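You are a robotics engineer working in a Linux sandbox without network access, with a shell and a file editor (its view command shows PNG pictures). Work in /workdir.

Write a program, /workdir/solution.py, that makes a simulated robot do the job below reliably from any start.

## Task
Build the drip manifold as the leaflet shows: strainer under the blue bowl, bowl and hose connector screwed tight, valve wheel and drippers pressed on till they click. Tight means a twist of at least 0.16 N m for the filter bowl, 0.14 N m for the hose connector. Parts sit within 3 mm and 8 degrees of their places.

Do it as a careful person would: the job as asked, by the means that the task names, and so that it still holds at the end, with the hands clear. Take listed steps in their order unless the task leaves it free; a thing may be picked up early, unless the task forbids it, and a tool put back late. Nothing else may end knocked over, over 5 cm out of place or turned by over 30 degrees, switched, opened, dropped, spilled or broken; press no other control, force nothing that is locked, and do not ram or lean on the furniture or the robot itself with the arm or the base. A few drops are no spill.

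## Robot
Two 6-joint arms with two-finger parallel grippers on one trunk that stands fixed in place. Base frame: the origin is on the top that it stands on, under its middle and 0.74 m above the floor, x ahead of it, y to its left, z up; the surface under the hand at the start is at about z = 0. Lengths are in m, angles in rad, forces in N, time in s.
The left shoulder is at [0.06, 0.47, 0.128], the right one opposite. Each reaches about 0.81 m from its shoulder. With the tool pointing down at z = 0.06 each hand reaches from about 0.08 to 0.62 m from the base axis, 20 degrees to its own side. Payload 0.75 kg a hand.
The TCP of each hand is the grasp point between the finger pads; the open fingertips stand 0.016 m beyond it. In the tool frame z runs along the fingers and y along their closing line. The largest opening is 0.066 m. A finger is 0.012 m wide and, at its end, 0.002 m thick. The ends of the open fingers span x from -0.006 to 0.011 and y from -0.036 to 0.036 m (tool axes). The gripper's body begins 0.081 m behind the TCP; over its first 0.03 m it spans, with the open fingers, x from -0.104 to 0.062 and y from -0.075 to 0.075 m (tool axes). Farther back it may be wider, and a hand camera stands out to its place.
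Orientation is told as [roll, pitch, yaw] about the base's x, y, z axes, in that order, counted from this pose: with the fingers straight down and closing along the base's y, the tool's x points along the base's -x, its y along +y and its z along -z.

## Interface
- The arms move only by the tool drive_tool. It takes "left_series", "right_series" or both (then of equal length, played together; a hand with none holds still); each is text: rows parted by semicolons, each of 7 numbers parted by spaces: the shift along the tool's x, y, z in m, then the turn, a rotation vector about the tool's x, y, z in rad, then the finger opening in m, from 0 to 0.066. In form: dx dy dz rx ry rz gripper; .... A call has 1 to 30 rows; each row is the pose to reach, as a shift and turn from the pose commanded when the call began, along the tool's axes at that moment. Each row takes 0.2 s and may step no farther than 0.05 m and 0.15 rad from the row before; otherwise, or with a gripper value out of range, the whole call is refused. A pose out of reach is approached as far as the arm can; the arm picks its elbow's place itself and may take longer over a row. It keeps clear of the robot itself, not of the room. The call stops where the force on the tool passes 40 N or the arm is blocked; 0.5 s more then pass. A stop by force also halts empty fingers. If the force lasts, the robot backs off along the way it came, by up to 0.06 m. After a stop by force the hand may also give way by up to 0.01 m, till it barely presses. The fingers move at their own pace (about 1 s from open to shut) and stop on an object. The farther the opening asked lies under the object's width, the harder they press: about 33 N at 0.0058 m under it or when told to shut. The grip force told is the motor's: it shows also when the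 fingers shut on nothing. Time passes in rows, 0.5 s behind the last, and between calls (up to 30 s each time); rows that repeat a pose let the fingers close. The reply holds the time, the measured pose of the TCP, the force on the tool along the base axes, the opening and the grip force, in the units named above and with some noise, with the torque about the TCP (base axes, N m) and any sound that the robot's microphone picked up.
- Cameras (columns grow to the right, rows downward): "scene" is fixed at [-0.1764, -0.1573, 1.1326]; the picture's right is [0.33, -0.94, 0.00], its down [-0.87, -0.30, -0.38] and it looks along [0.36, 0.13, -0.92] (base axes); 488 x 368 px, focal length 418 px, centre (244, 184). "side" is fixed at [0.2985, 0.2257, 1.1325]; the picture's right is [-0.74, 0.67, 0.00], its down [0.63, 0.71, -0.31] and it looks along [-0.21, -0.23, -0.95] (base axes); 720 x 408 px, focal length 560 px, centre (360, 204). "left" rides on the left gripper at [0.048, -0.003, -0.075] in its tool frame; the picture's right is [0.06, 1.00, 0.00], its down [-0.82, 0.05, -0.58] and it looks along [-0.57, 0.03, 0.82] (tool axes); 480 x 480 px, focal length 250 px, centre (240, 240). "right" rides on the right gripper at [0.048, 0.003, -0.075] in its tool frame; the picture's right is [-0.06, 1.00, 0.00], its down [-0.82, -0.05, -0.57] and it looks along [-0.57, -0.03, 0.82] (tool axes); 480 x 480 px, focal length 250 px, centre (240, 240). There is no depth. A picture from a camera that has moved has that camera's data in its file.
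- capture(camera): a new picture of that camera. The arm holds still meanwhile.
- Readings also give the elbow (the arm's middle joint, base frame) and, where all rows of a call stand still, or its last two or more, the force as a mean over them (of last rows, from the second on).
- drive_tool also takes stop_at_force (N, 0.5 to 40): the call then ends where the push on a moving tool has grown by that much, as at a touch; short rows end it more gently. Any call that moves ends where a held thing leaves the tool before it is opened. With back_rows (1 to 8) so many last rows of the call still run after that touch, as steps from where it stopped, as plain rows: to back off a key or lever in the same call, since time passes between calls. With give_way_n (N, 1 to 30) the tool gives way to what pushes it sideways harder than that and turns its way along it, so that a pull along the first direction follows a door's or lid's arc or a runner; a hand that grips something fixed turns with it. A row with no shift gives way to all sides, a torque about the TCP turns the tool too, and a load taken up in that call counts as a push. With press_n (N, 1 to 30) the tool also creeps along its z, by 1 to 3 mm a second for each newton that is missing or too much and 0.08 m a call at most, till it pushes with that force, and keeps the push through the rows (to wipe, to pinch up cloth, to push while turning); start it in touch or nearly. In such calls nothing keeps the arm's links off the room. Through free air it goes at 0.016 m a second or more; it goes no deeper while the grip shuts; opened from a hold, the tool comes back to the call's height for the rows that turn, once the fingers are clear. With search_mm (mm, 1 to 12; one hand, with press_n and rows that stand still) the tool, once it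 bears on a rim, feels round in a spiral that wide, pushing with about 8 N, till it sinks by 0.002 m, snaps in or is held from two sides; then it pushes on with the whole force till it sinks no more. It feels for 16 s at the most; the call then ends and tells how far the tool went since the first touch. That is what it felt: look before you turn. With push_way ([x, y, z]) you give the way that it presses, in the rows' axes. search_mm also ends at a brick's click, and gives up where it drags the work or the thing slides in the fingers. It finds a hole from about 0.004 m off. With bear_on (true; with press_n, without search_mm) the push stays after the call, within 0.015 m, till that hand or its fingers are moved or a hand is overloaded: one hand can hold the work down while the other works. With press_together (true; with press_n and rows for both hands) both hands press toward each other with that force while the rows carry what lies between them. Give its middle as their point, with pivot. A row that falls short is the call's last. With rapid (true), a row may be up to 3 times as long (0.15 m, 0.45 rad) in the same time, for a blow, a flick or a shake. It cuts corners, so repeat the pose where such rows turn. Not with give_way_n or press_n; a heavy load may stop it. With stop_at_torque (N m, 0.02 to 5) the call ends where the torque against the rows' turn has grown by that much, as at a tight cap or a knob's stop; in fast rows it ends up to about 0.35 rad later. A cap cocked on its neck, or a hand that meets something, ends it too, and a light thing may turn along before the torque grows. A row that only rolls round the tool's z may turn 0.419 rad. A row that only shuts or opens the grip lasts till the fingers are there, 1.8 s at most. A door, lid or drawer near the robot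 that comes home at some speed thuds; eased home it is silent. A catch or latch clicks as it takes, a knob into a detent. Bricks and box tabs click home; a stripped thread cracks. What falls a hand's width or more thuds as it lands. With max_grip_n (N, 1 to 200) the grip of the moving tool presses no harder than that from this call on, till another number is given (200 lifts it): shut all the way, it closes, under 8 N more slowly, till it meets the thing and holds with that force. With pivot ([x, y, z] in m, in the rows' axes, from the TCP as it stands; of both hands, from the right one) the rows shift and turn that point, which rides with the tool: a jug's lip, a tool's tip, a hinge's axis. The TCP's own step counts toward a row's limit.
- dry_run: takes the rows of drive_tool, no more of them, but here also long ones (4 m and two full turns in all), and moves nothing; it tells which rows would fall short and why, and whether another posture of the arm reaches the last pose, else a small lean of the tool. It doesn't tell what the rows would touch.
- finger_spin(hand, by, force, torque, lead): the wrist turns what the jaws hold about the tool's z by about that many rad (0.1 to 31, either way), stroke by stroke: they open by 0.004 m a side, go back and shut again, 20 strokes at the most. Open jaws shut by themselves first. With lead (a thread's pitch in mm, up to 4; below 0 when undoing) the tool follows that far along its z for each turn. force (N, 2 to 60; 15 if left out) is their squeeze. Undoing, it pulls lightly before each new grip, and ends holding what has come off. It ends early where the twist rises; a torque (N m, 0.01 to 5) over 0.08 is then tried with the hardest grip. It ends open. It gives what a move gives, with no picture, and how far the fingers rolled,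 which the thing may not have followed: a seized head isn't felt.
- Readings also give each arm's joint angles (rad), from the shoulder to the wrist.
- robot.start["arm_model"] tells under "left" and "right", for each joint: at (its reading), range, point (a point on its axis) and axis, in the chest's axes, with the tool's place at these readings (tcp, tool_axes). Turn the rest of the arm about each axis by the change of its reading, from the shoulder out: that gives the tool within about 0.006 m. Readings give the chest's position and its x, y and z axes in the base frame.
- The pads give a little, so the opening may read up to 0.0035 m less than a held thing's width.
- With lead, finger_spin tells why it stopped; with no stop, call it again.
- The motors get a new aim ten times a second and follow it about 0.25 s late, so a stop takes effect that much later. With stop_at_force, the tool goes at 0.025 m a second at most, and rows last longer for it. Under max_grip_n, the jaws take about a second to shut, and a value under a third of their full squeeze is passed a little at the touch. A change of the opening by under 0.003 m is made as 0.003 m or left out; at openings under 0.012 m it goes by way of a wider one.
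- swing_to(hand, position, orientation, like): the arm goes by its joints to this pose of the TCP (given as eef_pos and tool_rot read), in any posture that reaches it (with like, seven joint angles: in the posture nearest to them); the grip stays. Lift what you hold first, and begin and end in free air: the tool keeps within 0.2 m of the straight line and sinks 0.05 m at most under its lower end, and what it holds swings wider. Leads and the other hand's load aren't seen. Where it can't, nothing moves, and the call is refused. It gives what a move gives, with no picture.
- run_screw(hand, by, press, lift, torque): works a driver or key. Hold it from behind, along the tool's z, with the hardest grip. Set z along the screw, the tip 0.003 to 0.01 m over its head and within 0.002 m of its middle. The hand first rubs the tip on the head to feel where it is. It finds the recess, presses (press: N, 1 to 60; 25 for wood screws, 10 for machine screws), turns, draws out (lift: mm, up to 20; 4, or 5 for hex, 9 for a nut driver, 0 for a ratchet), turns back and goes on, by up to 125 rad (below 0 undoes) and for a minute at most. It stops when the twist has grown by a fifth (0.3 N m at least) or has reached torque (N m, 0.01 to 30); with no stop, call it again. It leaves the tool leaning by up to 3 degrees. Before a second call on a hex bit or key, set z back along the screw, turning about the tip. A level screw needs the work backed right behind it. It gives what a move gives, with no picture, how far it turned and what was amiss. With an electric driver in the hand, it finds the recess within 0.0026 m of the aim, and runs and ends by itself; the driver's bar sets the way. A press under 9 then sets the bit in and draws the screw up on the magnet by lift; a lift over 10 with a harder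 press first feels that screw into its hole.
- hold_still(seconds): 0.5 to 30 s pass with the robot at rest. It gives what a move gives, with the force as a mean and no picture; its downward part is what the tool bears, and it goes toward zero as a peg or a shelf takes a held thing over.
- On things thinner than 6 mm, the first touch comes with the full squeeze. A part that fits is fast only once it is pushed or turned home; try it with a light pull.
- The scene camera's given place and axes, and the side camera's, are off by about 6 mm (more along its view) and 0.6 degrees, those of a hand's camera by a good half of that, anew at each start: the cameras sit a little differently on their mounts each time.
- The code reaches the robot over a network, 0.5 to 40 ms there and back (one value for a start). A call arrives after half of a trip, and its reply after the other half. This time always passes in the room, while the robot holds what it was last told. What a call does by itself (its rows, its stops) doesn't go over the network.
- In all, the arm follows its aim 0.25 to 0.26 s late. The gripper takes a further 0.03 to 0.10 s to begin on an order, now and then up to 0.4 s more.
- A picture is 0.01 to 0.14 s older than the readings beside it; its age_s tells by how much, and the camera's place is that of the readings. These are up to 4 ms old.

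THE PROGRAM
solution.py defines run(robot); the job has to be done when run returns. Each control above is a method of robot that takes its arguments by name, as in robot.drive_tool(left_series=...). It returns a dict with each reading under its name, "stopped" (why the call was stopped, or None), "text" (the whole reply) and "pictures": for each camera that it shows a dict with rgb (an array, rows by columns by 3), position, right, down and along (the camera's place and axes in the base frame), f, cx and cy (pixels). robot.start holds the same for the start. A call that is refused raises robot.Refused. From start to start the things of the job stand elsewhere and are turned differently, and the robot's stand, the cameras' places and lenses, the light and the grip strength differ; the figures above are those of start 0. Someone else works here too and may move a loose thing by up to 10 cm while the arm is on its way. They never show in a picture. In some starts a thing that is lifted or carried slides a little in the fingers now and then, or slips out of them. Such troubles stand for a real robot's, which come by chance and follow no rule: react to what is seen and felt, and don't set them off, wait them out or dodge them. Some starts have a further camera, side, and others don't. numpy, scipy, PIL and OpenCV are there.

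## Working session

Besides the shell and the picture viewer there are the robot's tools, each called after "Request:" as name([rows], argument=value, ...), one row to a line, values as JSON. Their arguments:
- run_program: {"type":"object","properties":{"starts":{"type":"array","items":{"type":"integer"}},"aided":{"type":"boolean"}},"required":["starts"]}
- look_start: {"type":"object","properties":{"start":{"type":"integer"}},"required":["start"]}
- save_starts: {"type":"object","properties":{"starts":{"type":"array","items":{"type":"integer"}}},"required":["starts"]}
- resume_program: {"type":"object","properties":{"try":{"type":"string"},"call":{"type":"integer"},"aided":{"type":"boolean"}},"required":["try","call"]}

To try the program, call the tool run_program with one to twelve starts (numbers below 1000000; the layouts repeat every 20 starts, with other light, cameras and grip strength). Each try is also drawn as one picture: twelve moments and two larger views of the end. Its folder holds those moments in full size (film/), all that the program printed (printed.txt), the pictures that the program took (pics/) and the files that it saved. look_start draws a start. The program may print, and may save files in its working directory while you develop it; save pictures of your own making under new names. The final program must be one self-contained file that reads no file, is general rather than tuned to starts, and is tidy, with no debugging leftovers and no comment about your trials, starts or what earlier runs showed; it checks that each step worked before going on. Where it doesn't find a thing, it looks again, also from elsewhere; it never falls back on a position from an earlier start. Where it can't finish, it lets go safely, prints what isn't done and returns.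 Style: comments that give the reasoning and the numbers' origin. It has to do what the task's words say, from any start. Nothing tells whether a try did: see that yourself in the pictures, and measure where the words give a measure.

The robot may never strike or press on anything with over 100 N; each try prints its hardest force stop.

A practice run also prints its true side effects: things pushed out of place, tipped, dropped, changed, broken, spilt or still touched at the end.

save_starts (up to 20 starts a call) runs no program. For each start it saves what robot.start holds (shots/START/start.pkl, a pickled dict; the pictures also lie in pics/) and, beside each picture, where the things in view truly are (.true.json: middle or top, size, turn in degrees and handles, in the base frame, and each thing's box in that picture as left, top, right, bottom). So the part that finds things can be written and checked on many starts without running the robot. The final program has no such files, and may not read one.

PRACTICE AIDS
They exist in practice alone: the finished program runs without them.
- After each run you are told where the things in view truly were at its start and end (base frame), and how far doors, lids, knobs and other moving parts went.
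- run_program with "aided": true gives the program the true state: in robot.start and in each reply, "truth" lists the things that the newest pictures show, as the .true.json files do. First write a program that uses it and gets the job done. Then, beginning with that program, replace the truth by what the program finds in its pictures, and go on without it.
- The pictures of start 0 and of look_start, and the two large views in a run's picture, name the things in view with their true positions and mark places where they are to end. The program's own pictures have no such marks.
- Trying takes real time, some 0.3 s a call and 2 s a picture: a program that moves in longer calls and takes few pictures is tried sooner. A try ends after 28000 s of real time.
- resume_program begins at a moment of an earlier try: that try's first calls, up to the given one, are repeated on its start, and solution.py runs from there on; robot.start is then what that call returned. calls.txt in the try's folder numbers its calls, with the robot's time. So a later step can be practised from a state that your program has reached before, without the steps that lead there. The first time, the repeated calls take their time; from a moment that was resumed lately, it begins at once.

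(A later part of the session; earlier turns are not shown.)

```bash
cd /workdir && cat src/25_finding.py exp/dbg.py exp/e4.py exp/e6.py exp/t5.py mont.py crop.py
```

```text
# ----------------------------------------------------------------------------------------------
# Finding things anywhere in a picture, roughly, by their colours.
# ----------------------------------------------------------------------------------------------

# Blueness, greenness and lightness (logarithms of ratios) beside the bench's own, and their spreads,
# as sampled in pictures of all cameras.
TONES = dict(bench=((0, 0, -0.1), (0.12, 0.06, 0.45)), slab=((-0.32, 0, 0.05), (0.1, 0.06, 0.28)),
             black=((-0.25, 0, -0.8), (0.13, 0.06, 0.38)), valve=((-0.25, 0, 0.1), (0.15, 0.15, 0.3)),
             wood=((-0.72, 0.085, 0.05), (0.17, 0.055, 0.4)), white=((-0.33, 0, 0.4), (0.1, 0.06, 0.18)),
             yellow=((-1.25, 0.32, 0), (0.3, 0.1, 0.45)), orange=((-1.4, 0.04, -0.4), (0.25, 0.09, 0.5)),
             red=((-1.25, -0.42, -0.45), (0.35, 0.17, 0.5)), green=((-0.25, 0.52, -0.35), (0.25, 0.17, 0.5)),
             blue=((0.58, 0, -0.3), (0.22, 0.1, 0.5)))


def tones(view):
    """The picture's tones beside the bench's, which is the bluest large area in front of the robot."""
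    if view.tones is None:
        red, green, blue = np.log(view.smooth + DARK).transpose(2, 0, 1)
        tone = np.dstack([blue - red, green - (red + blue) / 2, (red + green + blue) / 3])
        points = np.mgrid[-0.05:0.4:0.01, -0.4:0.4:0.01, 0:1].reshape(3, -1).T
        u, v = view.pixels(points[view.shows(points)]).round().astype(int).T
        sample = tone[v, u][np.abs(tone[v, u, 0] - 0.35) < 0.25]  # no camera's cast is stronger
        bench = (0.33, 0.02, 5.1)
        if len(sample) > 30:
            bench = np.median(sample[sample[:, 0] >= np.median(sample[:, 0])], 0)
        view.tones = (tone - bench).astype(np.float32)
    return view.tones


def unlikeness(tone, stuff):
    middle, spread = np.float32(TONES[stuff])
    return (((tone - middle) / spread) ** 2).sum(-1)


def shows_stuff(view, stuff):
    """The pixels that are more like this stuff than like any other. White shades into grey."""
    if view.nearest is None:
        view.nearest = np.argmin([unlikeness(tones(view), name) for name in TONES], 0)
    names = ("white", "slab", "valve") if stuff == "white" else (stuff,)
    return np.isin(view.nearest, [list(TONES).index(name) for name in names]) & (view.hidden == 0)


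def border(body, grow):
    """Points round the top face of a body's first box, so much outside (or inside) its edge."""
    middle, half, _ = body.boxes[0]
    u, v = np.linspace(-1, 1, 10), np.linspace(-1, 1, 6)
    ring = [(a, s) for a in u for s in (-1, 1)] + [(s, b) for b in v for s in (-1, 1)]
    return middle + np.c_[ring * (half[:2] + grow), np.full(len(ring), half[2])]


def landmarks(body):
    """Groups of points of a large thing, each with the tone that it should show."""
    stuff = dict(manifold="slab", board="wood", leaflet="white")[body.name]
    groups = [(stuff, border(body, -0.008)), ("bench", border(body, 0.012))]
    if body.name == "manifold":  # the light valve and the wide dark filter head tell its ends apart
        ring = np.c_[np.cos(np.arange(8) * np.pi / 4), np.sin(np.arange(8) * np.pi / 4), np.zeros(8)]
        pipe = [(u, 0, 52) for u in (-160, -145, -60, -50, 10, 30, 50, 70, 115, 135, 155)]
        groups += [("black", MM * np.array(pipe)), ("valve", MM * (9 * ring + (VALVE, 0, 62))),
                   ("black", MM * (17 * ring + (FILTER, 0, 60)))]
    return groups


def find_large(view, body):
    """Where on the bench the body's landmarks fit the view best, and how well (0 to 1): a swarm of
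    guesses at x, y and yaw, of which the best are scattered ever less."""
    rng = np.random.default_rng(0)
    groups = [(np.exp(-0.4 * unlikeness(tones(view), stuff)), placed(body.rest, points))
              for stuff, points in landmarks(body)]
    swarm = rng.uniform((-0.6, -0.55, -np.pi), (0.65, 0.55, np.pi), (30000, 3))
    swarm = swarm[view.shows(swarm * (1, 1, 0), -60)]
    if len(swarm) < 100:
        return 0.0, None
    distance = np.linalg.norm(swarm[:, :2].mean(0) - view.pose[:2, 3]) + view.pose[2, 3]
    for blur in (0.012, 0.008, 0.005, 0.003, 0.002, 0.001):
        cos, sin = np.cos(swarm[:, 2:]), np.sin(swarm[:, 2:])
        score = np.ones(len(swarm))
        for like, (x, y, z) in ((like, points.T) for like, points in groups):
            points = np.dstack([swarm[:, :1] + cos * x - sin * y, swarm[:, 1:2] + sin * x + cos * y, 0 * cos + z])
            soft = cv2.GaussianBlur(np.where(view.hidden, 0.3, like), (0, 0), blur * view.focal / distance)
            seen = cv2.remap(soft, view.pixels(points).astype(np.float32), None, cv2.INTER_LINEAR, borderValue=0.3)
            score *= seen.mean(1)
        if body.name == "leaflet":  # it is set up to be read from the robot's place
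            score *= swarm[:, 1] * cos[:, 0] > swarm[:, 0] * sin[:, 0]
        best = swarm[np.argsort(-score)[:150]]
        scatter = rng.standard_normal((3000, 3)) * blur * (1.5, 1.5, 10) * rng.random((3000, 1))
        scatter[::4, 2] += np.pi
        swarm = np.vstack([best, np.tile(best, (20, 1)) + scatter])
    x, y, yaw = best[0]
    return score.max() ** (1 / len(groups)), frame((x, y, 0), turn(yaw * UP)) @ body.rest


def silhouette(view, part, others=()):
    """A grid of pixels round a part, and at which of them its own colour should show."""
    middle = placed(part.pose, part.height / 2 * UP)
    size = 1.3 * np.hypot(part.radius, part.height / 2) * view.focal / max(view.local(middle)[2], 0.03)
    pixels = (view.pixels(middle) + size * np.mgrid[-1:1:30j, -1:1:30j].reshape(2, -1).T).round().astype(int)
    pixels = pixels[((pixels >= 0) & (pixels < view.rgb.shape[1::-1])).all(1)]
    pixels = pixels[view.hidden[pixels[:, 1], pixels[:, 0]] == 0]
    _, stuff, owner = cast(view.pose[:3, 3], view.rays(pixels), *solids([part, *others]))
    return pixels, (owner == 0) & (stuff == STUFF[part.colour])


def colour_share(view, part, others):
    """What share of the part shows its colour where it is thought to be; None if it is out of sight."""
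    pixels, own = silhouette(view, part, others)
    if own.sum() < 40 or not view.shows(placed(part.pose, part.height / 2 * UP), -10):
        return None
    return shows_stuff(view, part.colour)[pixels[own, 1], pixels[own, 0]].mean()


def blobs(view, part, others):
    """Patches of a part's colour and size that the other things do not explain, each as a mask, its
    middle pixel and the height of what lies under it."""
    mask = cv2.morphologyEx(shows_stuff(view, part.colour).astype(np.uint8), cv2.MORPH_OPEN, np.ones((3, 3)))
    eye, (v, u) = view.pose[:3, 3], np.nonzero(mask[::3, ::3])
    if not len(u):
        return
    rays = view.rays(3.0 * np.c_[u, v])
    distance, stuff, owner = (np.concatenate(column) for column in zip(*(
        cast(eye, rays[i:i + 2000], *solids(others)) for i in range(0, len(rays), 2000))))
    like = [STUFF[part.colour], STUFF["white"]] + [STUFF[name] for name in (
        ("slab", "valve", "steel", "barb", "black", "mesh") if part.colour == "white" else ("brass",))]
    explained = np.zeros_like(mask)
    explained[3 * v, 3 * u] = np.isin(stuff, like) | (distance > 1.5 * eye[2] + 0.25)
    mask[cv2.dilate(explained, np.ones((7, 7))) > 0] = 0
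    join = int(0.014 * view.focal / eye[2]) if part.colour == "yellow" else 2  # across the strainer's mesh
    count, labels = cv2.connectedComponents(cv2.dilate(mask, np.ones((join + 1, join + 1))))
    for label in range(1, count):
        patch = (labels == label) & (mask > 0)
        middle = np.mean(np.nonzero(patch), 1)[::-1]
        ray = view.rays(middle[None])
        depth = cast(eye, ray, *solids([body for body in others if body.boxes]))[0][0]
        area = patch.sum() * (depth / view.focal) ** 2
        if 0.25 < area / (np.pi * part.radius ** 2) < 7 and patch.sum() > 8:
            yield patch, middle, (eye + depth * ray[0])[2]


def resting_poses(view, part, patch, middle, ground):
    """The ways in which the part may rest at a patch, each with how well it covers it, best first."""
    ways = [(np.eye(3), part.height / 2)]
    if part.body_height > 0.9 * part.height:  # it has a flat top to stand on
        ways.append((turn((np.pi, 0, 0)), part.height / 2))
    ways += [(turn(yaw * UP) @ turn((0, np.pi / 2, 0)), part.radius) for yaw in np.arange(16) * np.pi / 8]
    found = []
    for axes, height in ways:
        aim = middle
        for _ in range(2):  # the second time with its own middle pixel on the patch's
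            part.pose = frame(view.on_level(aim, ground + height) - axes[:, 2] * part.height / 2, axes)
            pixels, own = silhouette(view, part)
            aim = aim + middle - pixels[own].mean(0) if own.any() else aim
        shown = patch[pixels[:, 1], pixels[:, 0]]
        found.append(((own & shown).sum() / max((own | shown).sum(), 1), part.pose))
    part.pose = None
    return sorted(found, key=lambda entry: -entry[0])


# ======== experiment helpers
import pickle, time
np.set_printoptions(suppress=True, linewidth=200, precision=2)
class Logged:
    def __init__(s, r):
        s._r = r; s.start = r.start; s.Refused = r.Refused; s.log = [('start', {}, r.start)]; s.truth = r.start.get('truth')
    def __getattr__(s, n):
        def f(**kw):
            o = getattr(s._r, n)(**kw); s.log.append((n, kw, o))
            if o.get('truth'): s.truth = o['truth']
            return o
        return f
    def save(s): pickle.dump(s.log, open('log.pkl', 'wb'))
NPIC = [0]
def draw(view, fits, name, k=2):
    im = cv2.resize(((view.rgb / 255.) ** .7 * 255).astype(np.uint8), None, fx=k, fy=k, interpolation=cv2.INTER_CUBIC)
    m = cv2.resize(view.hidden, None, fx=k, fy=k, interpolation=cv2.INTER_NEAREST)
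    cv2.drawContours(im, cv2.findContours(m, cv2.RETR_LIST, cv2.CHAIN_APPROX_SIMPLE)[0], -1, (255, 255, 0), 1)
    for f in fits:
        for p, g in zip(view.pixels(f.edges.points), f.good):
            cv2.circle(im, tuple(((p + 0.5) * k * 16 - 8).astype(int)), 16, (0, 255, 0) if g else (255, 0, 0), -1, cv2.LINE_AA, 4)
    NPIC[0] += 1
    cv2.imwrite(f'd{NPIC[0]:03d}_{name}.jpg', im[..., ::-1])
def seed_truth(w, truth, boardpose):
    used = []
    for t in truth:
        if t['name'] == 'drip manifold': w.manifold.pose = frame([*t['centre'][:2], 0], turn(np.radians(t['yaw']) * UP))
        for p in w.parts:
            if p.name == t['name'] and p.pose is None:
                p.pose = frame([*t['centre'][:2], t['foot_top_z'][0]]); break
    w.board.pose = frame([*boardpose[:2], 0], turn(boardpose[2] * UP))
def tell(r, name):
    return [(t['centre'], t['tilt'], t['yaw'], t['foot_top_z']) for t in r.truth if t['name'] == name]
def state(a, tag=''):
    o = a.reply; s = a.side; P = a.pose
    print(f"{tag} t={o['clock']:.1f} p", P[:3, 3] * 1000, 'z', np.degrees(P[:2, 2]), 'F', o[s + '_wrist_force'], 'M', o[s + '_moment'], 'w', o[s + '_width'], o[s + '_gripper_force'], o['stopped'])
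def extra(o):
    return ' | '.join(l for l in o['text'].split('\n') if not l.startswith(('left_', 'right_', 'clock', 'chest')))
def inhand(p): 
    T = p.in_hand
    return f'foot {T[:3, 3] * 1000} axis {np.degrees(T[:2, 2])}'
def look(w,a,tag,part=None,doubt=0.004):
    v=w.look(a); fits=[v.fit]; s=''
    if a.held:
        f=w.see_held(v,a); fits.append(f); s=f'held {f.matches()} {inhand(a.held)} foot at {a.held.position*1000}'
    elif part is not None:
        f=w.see_standing(v,part,doubt); fits.append(f); s=f'part {f.matches()} {part.position*1000}'
    print('look',tag,v.located,v.fit.matches()[0],round(v.fit.matches()[1],2),'bias',a.bias[:3]*1000,s)
    draw(v,fits,tag); return v
def settle(a,T,tag,within=0.0004,step=0.025):
    out=[]
    for i in range(6):
        if a.miss(T)<within: break
        a.glide(T,step); out.append(round(a.miss(T)*1000,2))
    print('settle',tag,out,'fr',a.friction*1000)
def seat_pose(w,p): return placed(w.manifold.pose,p.seat)
def run(robot):
    r=Logged(robot)
    try: body(r)
    finally: r.save()
def body(r):
    w=World(r); seed_truth(w,r.truth,(0.103,0.201,1.497)); a=w.arms[0]; p=w.parts[2]
    a.glide(frame((0.17,0.15,0.2),tool_axes(-1.3,0.0)),0.035); look(w,a,'s1')
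    a.glide(frame((0.17,0.02,0.16),tool_axes(-1.5,0.0)),0.035); look(w,a,'s2')
    R=tool_axes(-1.64)
    T=frame(p.position+(0,0,0.085),R); settle(a,T,'hover',0.002); look(w,a,'hover',p)
    T=frame(p.position+(0,0,0.05),R); settle(a,T,'low',0.001); look(w,a,'low',p,0.002)
    T=frame(p.position+(0,0,p.grip_height+FINGER_TIP),R); settle(a,T,'grip'); look(w,a,'grip',p,0.002)
    state(a,'before'); o=a.jaws(0.0); state(a,'gripped'); print(extra(o))
    p.in_hand=inverse(a.pose)@p.pose; a.held=p; print(inhand(p)); look(w,a,'gripped'); print(tell(r,p.name))
    a.glide(shifted(a.pose,(0,0,0.03))); state(a,'lift'); look(w,a,'lift'); print(tell(r,p.name))
    a.glide(shifted(a.pose,(0,0,0.06)))
    R=tool_axes(heading(-w.manifold.pose[:3,0])+np.pi)
    def over(h):
        s=seat_pose(w,p); s[2]=p.rim+h
        return frame(s-R@p.in_hand[:3,3],R)
    settle(a,over(0.02),'over',0.002); look(w,a,'over20'); print(tell(r,p.name))
    settle(a,over(0.008),'over8',0.0005); look(w,a,'over8')
    settle(a,over(0.003),'over3',0.0004); look(w,a,'over3'); print(tell(r,p.name))
    for h in (0.0,-0.002,-0.004,-0.006,-0.008):
        o=a.glide(over(h),free=False); w.bodies(); state(a,f'h={h}'); print('   foot',(p.position-seat_pose(w,p))*1000,extra(o))
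    look(w,a,'down'); print(tell(r,p.name))
    o=r.finger_spin(hand='left',by=1.5,force=15,lead=2); a.read(o); state(a,'spin'); print(o['text'])
    a.held=None; look(w,a,'spun'); print(tell(r,p.name))
    for i in range(3):
        o=r.finger_spin(hand='left',by=6,force=15,lead=2,torque=0.2); a.read(o); state(a,'spin'); print(extra(o),a.q)
        look(w,a,'spun'); print(tell(r,p.name))
def run(robot):
    r=Logged(robot)
    try: body(r)
    finally: r.save()
def body(r):
    a=Arm(r,'right'); rng=np.random.default_rng(0); point=np.array([0,0,0.022])
    a.glide(shifted(a.pose,(0,0,0.05)))
    a.glide(frame((0.2,-0.3,0.2),tool_axes(1.3)),0.035)
    for P in ((0.17,-0.30,0.13),(0.17,-0.2,0.13),(0.17,-0.1,0.13),(0.18,0.0,0.13),(0.17,-0.25,0.13),(0.17,-0.15,0.13),(0.18,-0.05,0.13)):
      for k in range(2):
        T=frame(P+rng.normal(0,0.003,3),tool_axes(1.5+rng.normal(0,0.2)))
        a.glide(shifted(T,(0,0,0.06)),0.035); a.glide(shifted(T,(0,0,0.02))); n=len(r.log)
        m0=twist_to(shifted(T,(0,0,0.02)),a.pose)[:3]*1000
        m=a.hover(T,point,0.004); h=placed(a.pose,point)[2]-placed(T,point)[2]; n=len(r.log)-n
        a.follow([a.lowered(a.q,point,placed(T,point)[2])]*2)
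        print(f'{P[1]:.2f} first',m0,f'calls {n} miss {m*1000:.2f} h {h*1000:.1f} landed',(placed(a.pose,point)-placed(T,point))*1000,np.degrees(twist_to(T,a.pose)[3:]))
    a.jaws(0.0)
    for P in ((0.29,-0.33,0.03),(0.29,-0.1,0.03)):
        a.glide(shifted(a.pose,(0,0,0.2-a.pose[2,3])),0.035)
        a.glide(frame((*P[:2],0.15),tool_axes(1.5)),0.035); a.glide(frame(P,tool_axes(1.5))); a.glide(frame(P,tool_axes(1.5)))
        T=a.pose; q=a.q
        for d in np.arange(0.003,0.06,0.003):
            q=a.joints_for(shifted(T,(0,0,-d)),q); o=a.follow([q]*3,free=False)
            print(f'{d*1000:.0f}',twist_to(T,a.pose)*1000,'F',a.force,'M',a.moment,'e',(a.aim-a.q)*1000,o['stopped'] or '')
            if o['stopped'] or a.force[2]>33: print(extra(o)); break
        a.glide(shifted(a.pose,(0,0,0.04)))
import sys; sys.path.insert(0,'/workdir/exp')
from lib import *
import json
np.set_printoptions(suppress=True,linewidth=220,formatter={'float':lambda x:f'{x:4.0f}'})
for s in range(20):
    d=pickle.load(open(f'shots/{s}/start.pkl','rb'))
    TT=[t for f in ('scene','side','left','right') for t in json.load(open(f'shots/{s}/pics/000_{f}.true.json'))['things']]
    T={t['name']:t for t in TT}
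    class R: pass
    r=R(); r.start=d; w=World(r); t0=time.time()
    v=View(d['pictures']['scene']); w.find_large(v,[w.manifold,w.board,w.leaflet]); out=f'{s:2d}'
    for b,n in ((w.manifold,'drip manifold'),(w.leaflet,'manifold leaflet')):
        out+=f' | {b.name[:4]} {w.scores.get(b,0):.2f}'
        if b.pose is not None and n in T:
            Q=b.pose@inverse(b.rest); out+=f" {(Q[:2,3]-T[n]['centre'][:2])*1000} {np.degrees(wrapped(heading(Q[:3,0])-np.radians(T[n]['yaw']))):4.0f}"
    w.review_parts(v)
    for p in w.parts:
        out+=' -' if p.pose is None else f" {p.colour[0]}{min(np.linalg.norm(p.position[:2]-t['centre'][:2]) for t in TT if t['name']==p.name)*1000:.0f}{'' if p.axis[2]>0.9 else 'L'}"
    print(out,f'{time.time()-t0:.1f}s')
import sys,cv2,numpy as np
# usage: mont.py out cols scale files...
out,cols,sc=sys.argv[1],int(sys.argv[2]),float(sys.argv[3])
ims=[]
for f in sys.argv[4:]:
    im=cv2.imread(f); im=cv2.resize(im,None,fx=sc,fy=sc,interpolation=cv2.INTER_CUBIC if sc>1 else cv2.INTER_AREA)
    cv2.putText(im,f.split('/')[-1][:-4],(5,15),0,0.5,(0,255,255),1); ims.append(im)
H=max(i.shape[0] for i in ims);W=max(i.shape[1] for i in ims)
rows=-(-len(ims)//cols)
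g=np.zeros((rows*H,cols*W,3),np.uint8)
for k,i in enumerate(ims): g[k//cols*H:k//cols*H+i.shape[0],k%cols*W:k%cols*W+i.shape[1]]=i
cv2.imwrite(out,g)
import sys,cv2,numpy as np
# crop.py out cols size scale file:x:y ...
out,cols,S,k=sys.argv[1],int(sys.argv[2]),int(sys.argv[3]),float(sys.argv[4])
ims=[]
for a in sys.argv[5:]:
    f,x,y=a.split(':'); im=cv2.imread(f); im=cv2.copyMakeBorder(im,S,S,S,S,0); x=int(x)+S;y=int(y)+S
    c=im[y-S//2:y+S//2,x-S//2:x+S//2]; c=cv2.resize(((c/255.)**0.8*255).astype(np.uint8),None,fx=k,fy=k,interpolation=cv2.INTER_CUBIC)
    cv2.putText(c,f.split('/')[-1][:-4],(5,15),0,0.5,(0,255,255),1); ims.append(c)
while len(ims)%cols: ims.append(ims[0]*0)
cv2.imwrite(out,np.vstack([np.hstack(ims[i:i+cols]) for i in range(0,len(ims),cols)]))
```

View /workdir/start0/pics/000_side.png

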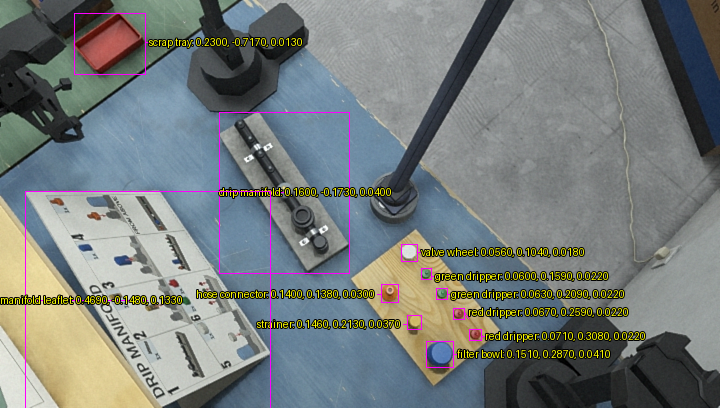

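```bash
cd /workdir && cat tools_leaf.py; ls view; tail -c 3500 runs/006_start0/printed.txt; python3 - <<'E'
import pickle
L=pickle.load(open('runs/008_start0/log.pkl','rb'))
print(L[5][2].keys()); print(L[5][2]['text']); 
for n,k,o in L:
    if o.get('stopped'): print(o['stopped']); print(o['text']); break
m=L[0][2]['arm_model']['left']; print(m['range'])
E
```

```text
import pickle,numpy as np,cv2
ims=[]
for s in range(20):
    d=pickle.load(open(f'shots/{s}/start.pkl','rb'))
    row=[]
    for c in ['scene','side']:
        im=d['pictures'][c]['rgb']
        import json
        th=[t for t in json.load(open(f'shots/{s}/pics/000_{c}.true.json'))['things'] if t['name']=='manifold leaflet' and 'box' in t]
        if th: 
            b=th[0]['box']; cr=im[b[1]:b[3],b[0]:b[2]]
        else:
            hsv=cv2.cvtColor(im,cv2.COLOR_RGB2HSV)
            m=((hsv[...,2]>np.percentile(hsv[...,2],88))&(hsv[...,1]<60)).astype(np.uint8)
            m=cv2.morphologyEx(m,cv2.MORPH_CLOSE,np.ones((5,5)))
            n,l,st,_=cv2.connectedComponentsWithStats(m)
            k=1+np.argmax(st[1:,4]); x,y,w,h=st[k,:4]; cr=im[y:y+h,x:x+w]
        f=min(480/cr.shape[1],380/cr.shape[0])
        cr=cv2.resize(cr,None,fx=f,fy=f,interpolation=cv2.INTER_CUBIC)
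        o=np.zeros((380,480,3),np.uint8); o[:cr.shape[0],:cr.shape[1]]=cr[:380,:480]
        cv2.putText(o,str(s),(5,20),0,0.7,(255,255,0),2)
        row.append(o)
    ims.append(row[0])
g=np.vstack([np.hstack(ims[i*4:i*4+4]) for i in range(5)])
cv2.imwrite(f'view/a.png',g[...,::-1])
a.png
b.png
scenes0.png
scenes1.png
sides.png
[-0.07  0.05 -0.05] held (78, np.float64(0.9512195121951219)) foot [ 2.44 -0.09 21.33] axis [-0.33 -0.19] foot at [181.12 -19.79  84.46]
[([0.181, -0.021, 0.105], 0, 82.0, [0.084, 0.126])]
h=0.0 t=41.6 p [181.13 -21.2   98.66] z [-0.09  0.1 ] F [-1.0, 0.6, 3.6] M [0.03, -0.02, 0.0] w 0.033 33.3 None
   foot [-0.2  -0.14 10.34] left joints allow a turn about the tool's z of: [2.618, -3.316]
h=-0.002 t=42.5 p [181.53 -20.8   98.45] z [ 0.   -0.04] F [1.9, -8.1, 4.8] M [0.19, 0.1, 0.0] w 0.033 33.1 None
   foot [ 0.23  0.2  10.13] left joints allow a turn about the tool's z of: [2.618, -3.316]
h=-0.004 t=43.5 p [181.43 -20.7   98.15] z [-0.05  0.04] F [0.9, -0.7, 8.7] M [0.24, 0.14, -0.03] w 0.033 33.5 None
   foot [0.12 0.33 9.83] left joints allow a turn about the tool's z of: [2.618, -3.316]
h=-0.006 t=44.4 p [181.13 -20.02  95.38] z [-0.05  0.38] F [-0.7, 5.0, 7.7] M [-0.09, -0.14, 0.02] w 0.033 33.1 None
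   foot [-0.18  1.14  7.07] left joints allow a turn about the tool's z of: [2.618, -3.316]
h=-0.008 t=45.4 p [181.23 -20.02  95.38] z [-0.05  0.38] F [-0.3, 3.6, 8.9] M [0.19, 0.04, -0.01] w 0.033 32.3 None
   foot [-0.09  1.14  7.07] left joints allow a turn about the tool's z of: [2.618, -3.316]
look down True 370 0.69 bias [0.03 0.04 0.02] held (70, np.float64(0.9210526315789473)) foot [ 2.33 -0.1  21.68] axis [-0.18 -0.28] foot at [181.52 -17.72  73.79]
[([0.182, -0.019, 0.095], 0, 83.0, [0.074, 0.116])]
spin t=52.2 p [179.49 -18.99  87.08] z [-0.27  0.82] F [-0.1, 0.8, 0.8] M [0.06, 0.04, 0.01] w 0.0517 0.0 None
clock: 52.2
left_eef_pos: [0.1765, -0.0226, 0.0856]
left_tool_rot: [0.009, -0.021, 3.063]
left_wrist_force: [-0.1, 0.8, 0.8]
left_mean force: [-0.13, 1.23, 2.47]
left_moment: [0.06, 0.04, 0.01]
left_width: 0.0517
left_gripper_force: 0.0
left_joint angles: [1.33, 0.571, 0.0, 1.211, 0.023, 1.358, -1.895]
left_elbow: [0.1111, 0.2642, 0.348]
right_eef_pos: [0.3955, -0.4702, 0.2034]
right_tool_rot: [-0.003, 0.011, 0.004]
right_wrist_force: [0.9, 0.3, 1.9]
right_mean force: [0.66, -0.05, 0.99]
right_moment: [0.02, 0.1, 0.02]
right_width: 0.066
right_gripper_force: 0.2
right_joint angles: [0.002, -0.068, 0.0, 1.733, -0.003, 1.489, -0.002]
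right_elbow: [0.099, -0.4699, 0.4311]
chest position: [-0.0, -0.0001, 0.128]
chest axes: [[1.0, 0.0, 0.0], [0.0, 1.0, 0.0], [0.0, 0.0, 1.0]]
fingers rolled: 1.501
strokes: 2
look spun True 110 0.58 bias [-0.34 -0.02 -0.05] 
[([0.182, -0.019, 0.094], 0, 1.0, [0.073, 0.115])]
spin t=82.6 p [178.96 -17.58  85.81] z [-0.32  1.56] F [0.2, 0.6, 0.2] M [-0.18, -0.01, 0.09] w 0.0332 12.6 the arm has no room for the strokes
fingers rolled: 1.274 | strokes: 4 | stopped: the arm has no room for the strokes [ 1.33  0.58  1.21  0.01  1.36 -2.6 ]
look spun True 215 0.8 bias [ 0.1   0.01 -0.21] 
[([0.182, -0.019, 0.094], 0, -72.0, [0.073, 0.115])]
spin t=155.8 p [178.4  -19.43  55.54] z [-0.25  2.34] F [-1.0, 6.0, -1.4] M [-0.13, 0.03, 0.0] w 0.066 0.1 None
fingers rolled: 4.992 | strokes: 5 [ 1.34  0.62  1.24  0.01  1.31 -2.94]
look spun True 206 0.8 bias [ 0.22 -0.17  0.  ] 
[([0.181, -0.019, 0.093], 0, 17.0, [0.072, 0.114])]
spin t=205.5 p [188.79 -22.69  65.35] z [1.12 1.97] F [0.0, -1.1, 0.7] M [0.03, 0.07, -0.01] w 0.0656 0.1 the twist at the wrist rose to the torque asked for
fingers rolled: 0.314 | strokes: 2 | stopped: the twist at the wrist rose to the torque asked for [ 1.32  0.62  1.2  -0.01  1.34 -0.27]
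look spun False 98 0.21 bias [0. 0. 0.] 
[([0.189, -0.024, 0.092], 0, -8.0, [0.071, 0.113])]
dict_keys(['stopped', 'text', 'clock', 'left_eef_pos', 'left_tool_rot', 'left_wrist_force', 'left_moment', 'left_width', 'left_gripper_force', 'left_joint angles', 'left_elbow', 'right_eef_pos', 'right_tool_rot', 'right_wrist_force', 'right_moment', 'right_width', 'right_gripper_force', 'right_joint angles', 'right_elbow', "right joints allow a turn about the tool's z of", 'chest position', 'chest axes', 'pictures'])
clock: 10.0
left_eef_pos: [0.3093, 0.4462, 0.3424]
left_tool_rot: [0.002, 0.01, -0.001]
left_wrist_force: [0.0, -0.5, 0.1]
left_moment: [0.07, 0.0, 0.01]
left_width: 0.066
left_gripper_force: 0.1
left_joint angles: [0.096, -0.283, 0.0, 1.482, 0.0, 1.955, 0.094]
left_elbow: [0.0329, 0.4729, 0.4328]
right_eef_pos: [0.1699, -0.3005, 0.1356]
right_tool_rot: [-0.007, -0.014, 1.527]
right_wrist_force: [0.6, -0.8, 2.8]
right_moment: [-0.12, 0.07, 0.01]
right_width: 0.066
right_gripper_force: 0.0
right_joint angles: [0.995, -0.49, 0.0, 2.349, 0.0, 1.269, -0.532]
right_elbow: [0.0121, -0.5449, 0.4211]
right joints allow a turn about the tool's z of: [3.491, -2.443]
chest position: [-0.0, -0.0001, 0.128]
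chest axes: [[1.0, 0.0, 0.0], [0.0, 1.0, 0.0], [0.0, 0.0, 1.0]]
stopped in row 3 (right hand): the force on the tool passed its limit at 43 N (the readings are from after the stop); the commanded pose is now the measured one
clock: 128.8
left_eef_pos: [0.3093, 0.4462, 0.3424]
left_tool_rot: [0.002, 0.01, -0.001]
left_wrist_force: [-0.8, -0.8, 0.8]
left_mean force: [0.01, -0.02, 0.41]
left_moment: [0.04, -0.01, 0.02]
left_width: 0.066
left_gripper_force: 0.0
left_joint angles: [0.096, -0.283, 0.0, 1.482, 0.0, 1.955, 0.094]
left_elbow: [0.0329, 0.4729, 0.4328]
right_eef_pos: [0.288, -0.3302, 0.0158]
right_tool_rot: [0.002, 0.005, 1.496]
right_wrist_force: [-2.2, -1.4, 0.4]
right_mean force: [-9.94, -4.26, 35.59]
right_moment: [-0.05, 0.11, -0.05]
right_width: 0.0
right_gripper_force: 0.0
right_joint angles: [0.552, -0.009, 0.0, 2.368, -0.005, 0.785, -0.941]
right_elbow: [0.108, -0.44, 0.4291]
right joints allow a turn about the tool's z of: [4.014, -2.094]
chest position: [-0.0, -0.0001, 0.128]
chest axes: [[1.0, 0.0001, 0.0], [-0.0001, 1.0, 0.0], [0.0, 0.0, 1.0]]
stops so far: 1, the hardest at 43 N
stopped in row 3 (right hand): the force on the tool passed its limit at 43 N (the readings are from after the stop); the commanded pose is now the measured one
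[[-3.05433, 3.05433], [-1.81514, 1.22173], [0.0, 0.0], [0.03491, 3.10669], [-3.05433, 3.05433], [-1.8326, 2.19911], [-3.05433, 3.05433]]
```

```bash
cd /workdir && python3 - <<'E'
import pickle
L=pickle.load(open('runs/008_start0/log.pkl','rb'))
print(L[5][2]['pictures'].keys())
E
python3 tools_leaf.py
```

```text
dict_keys([])
```

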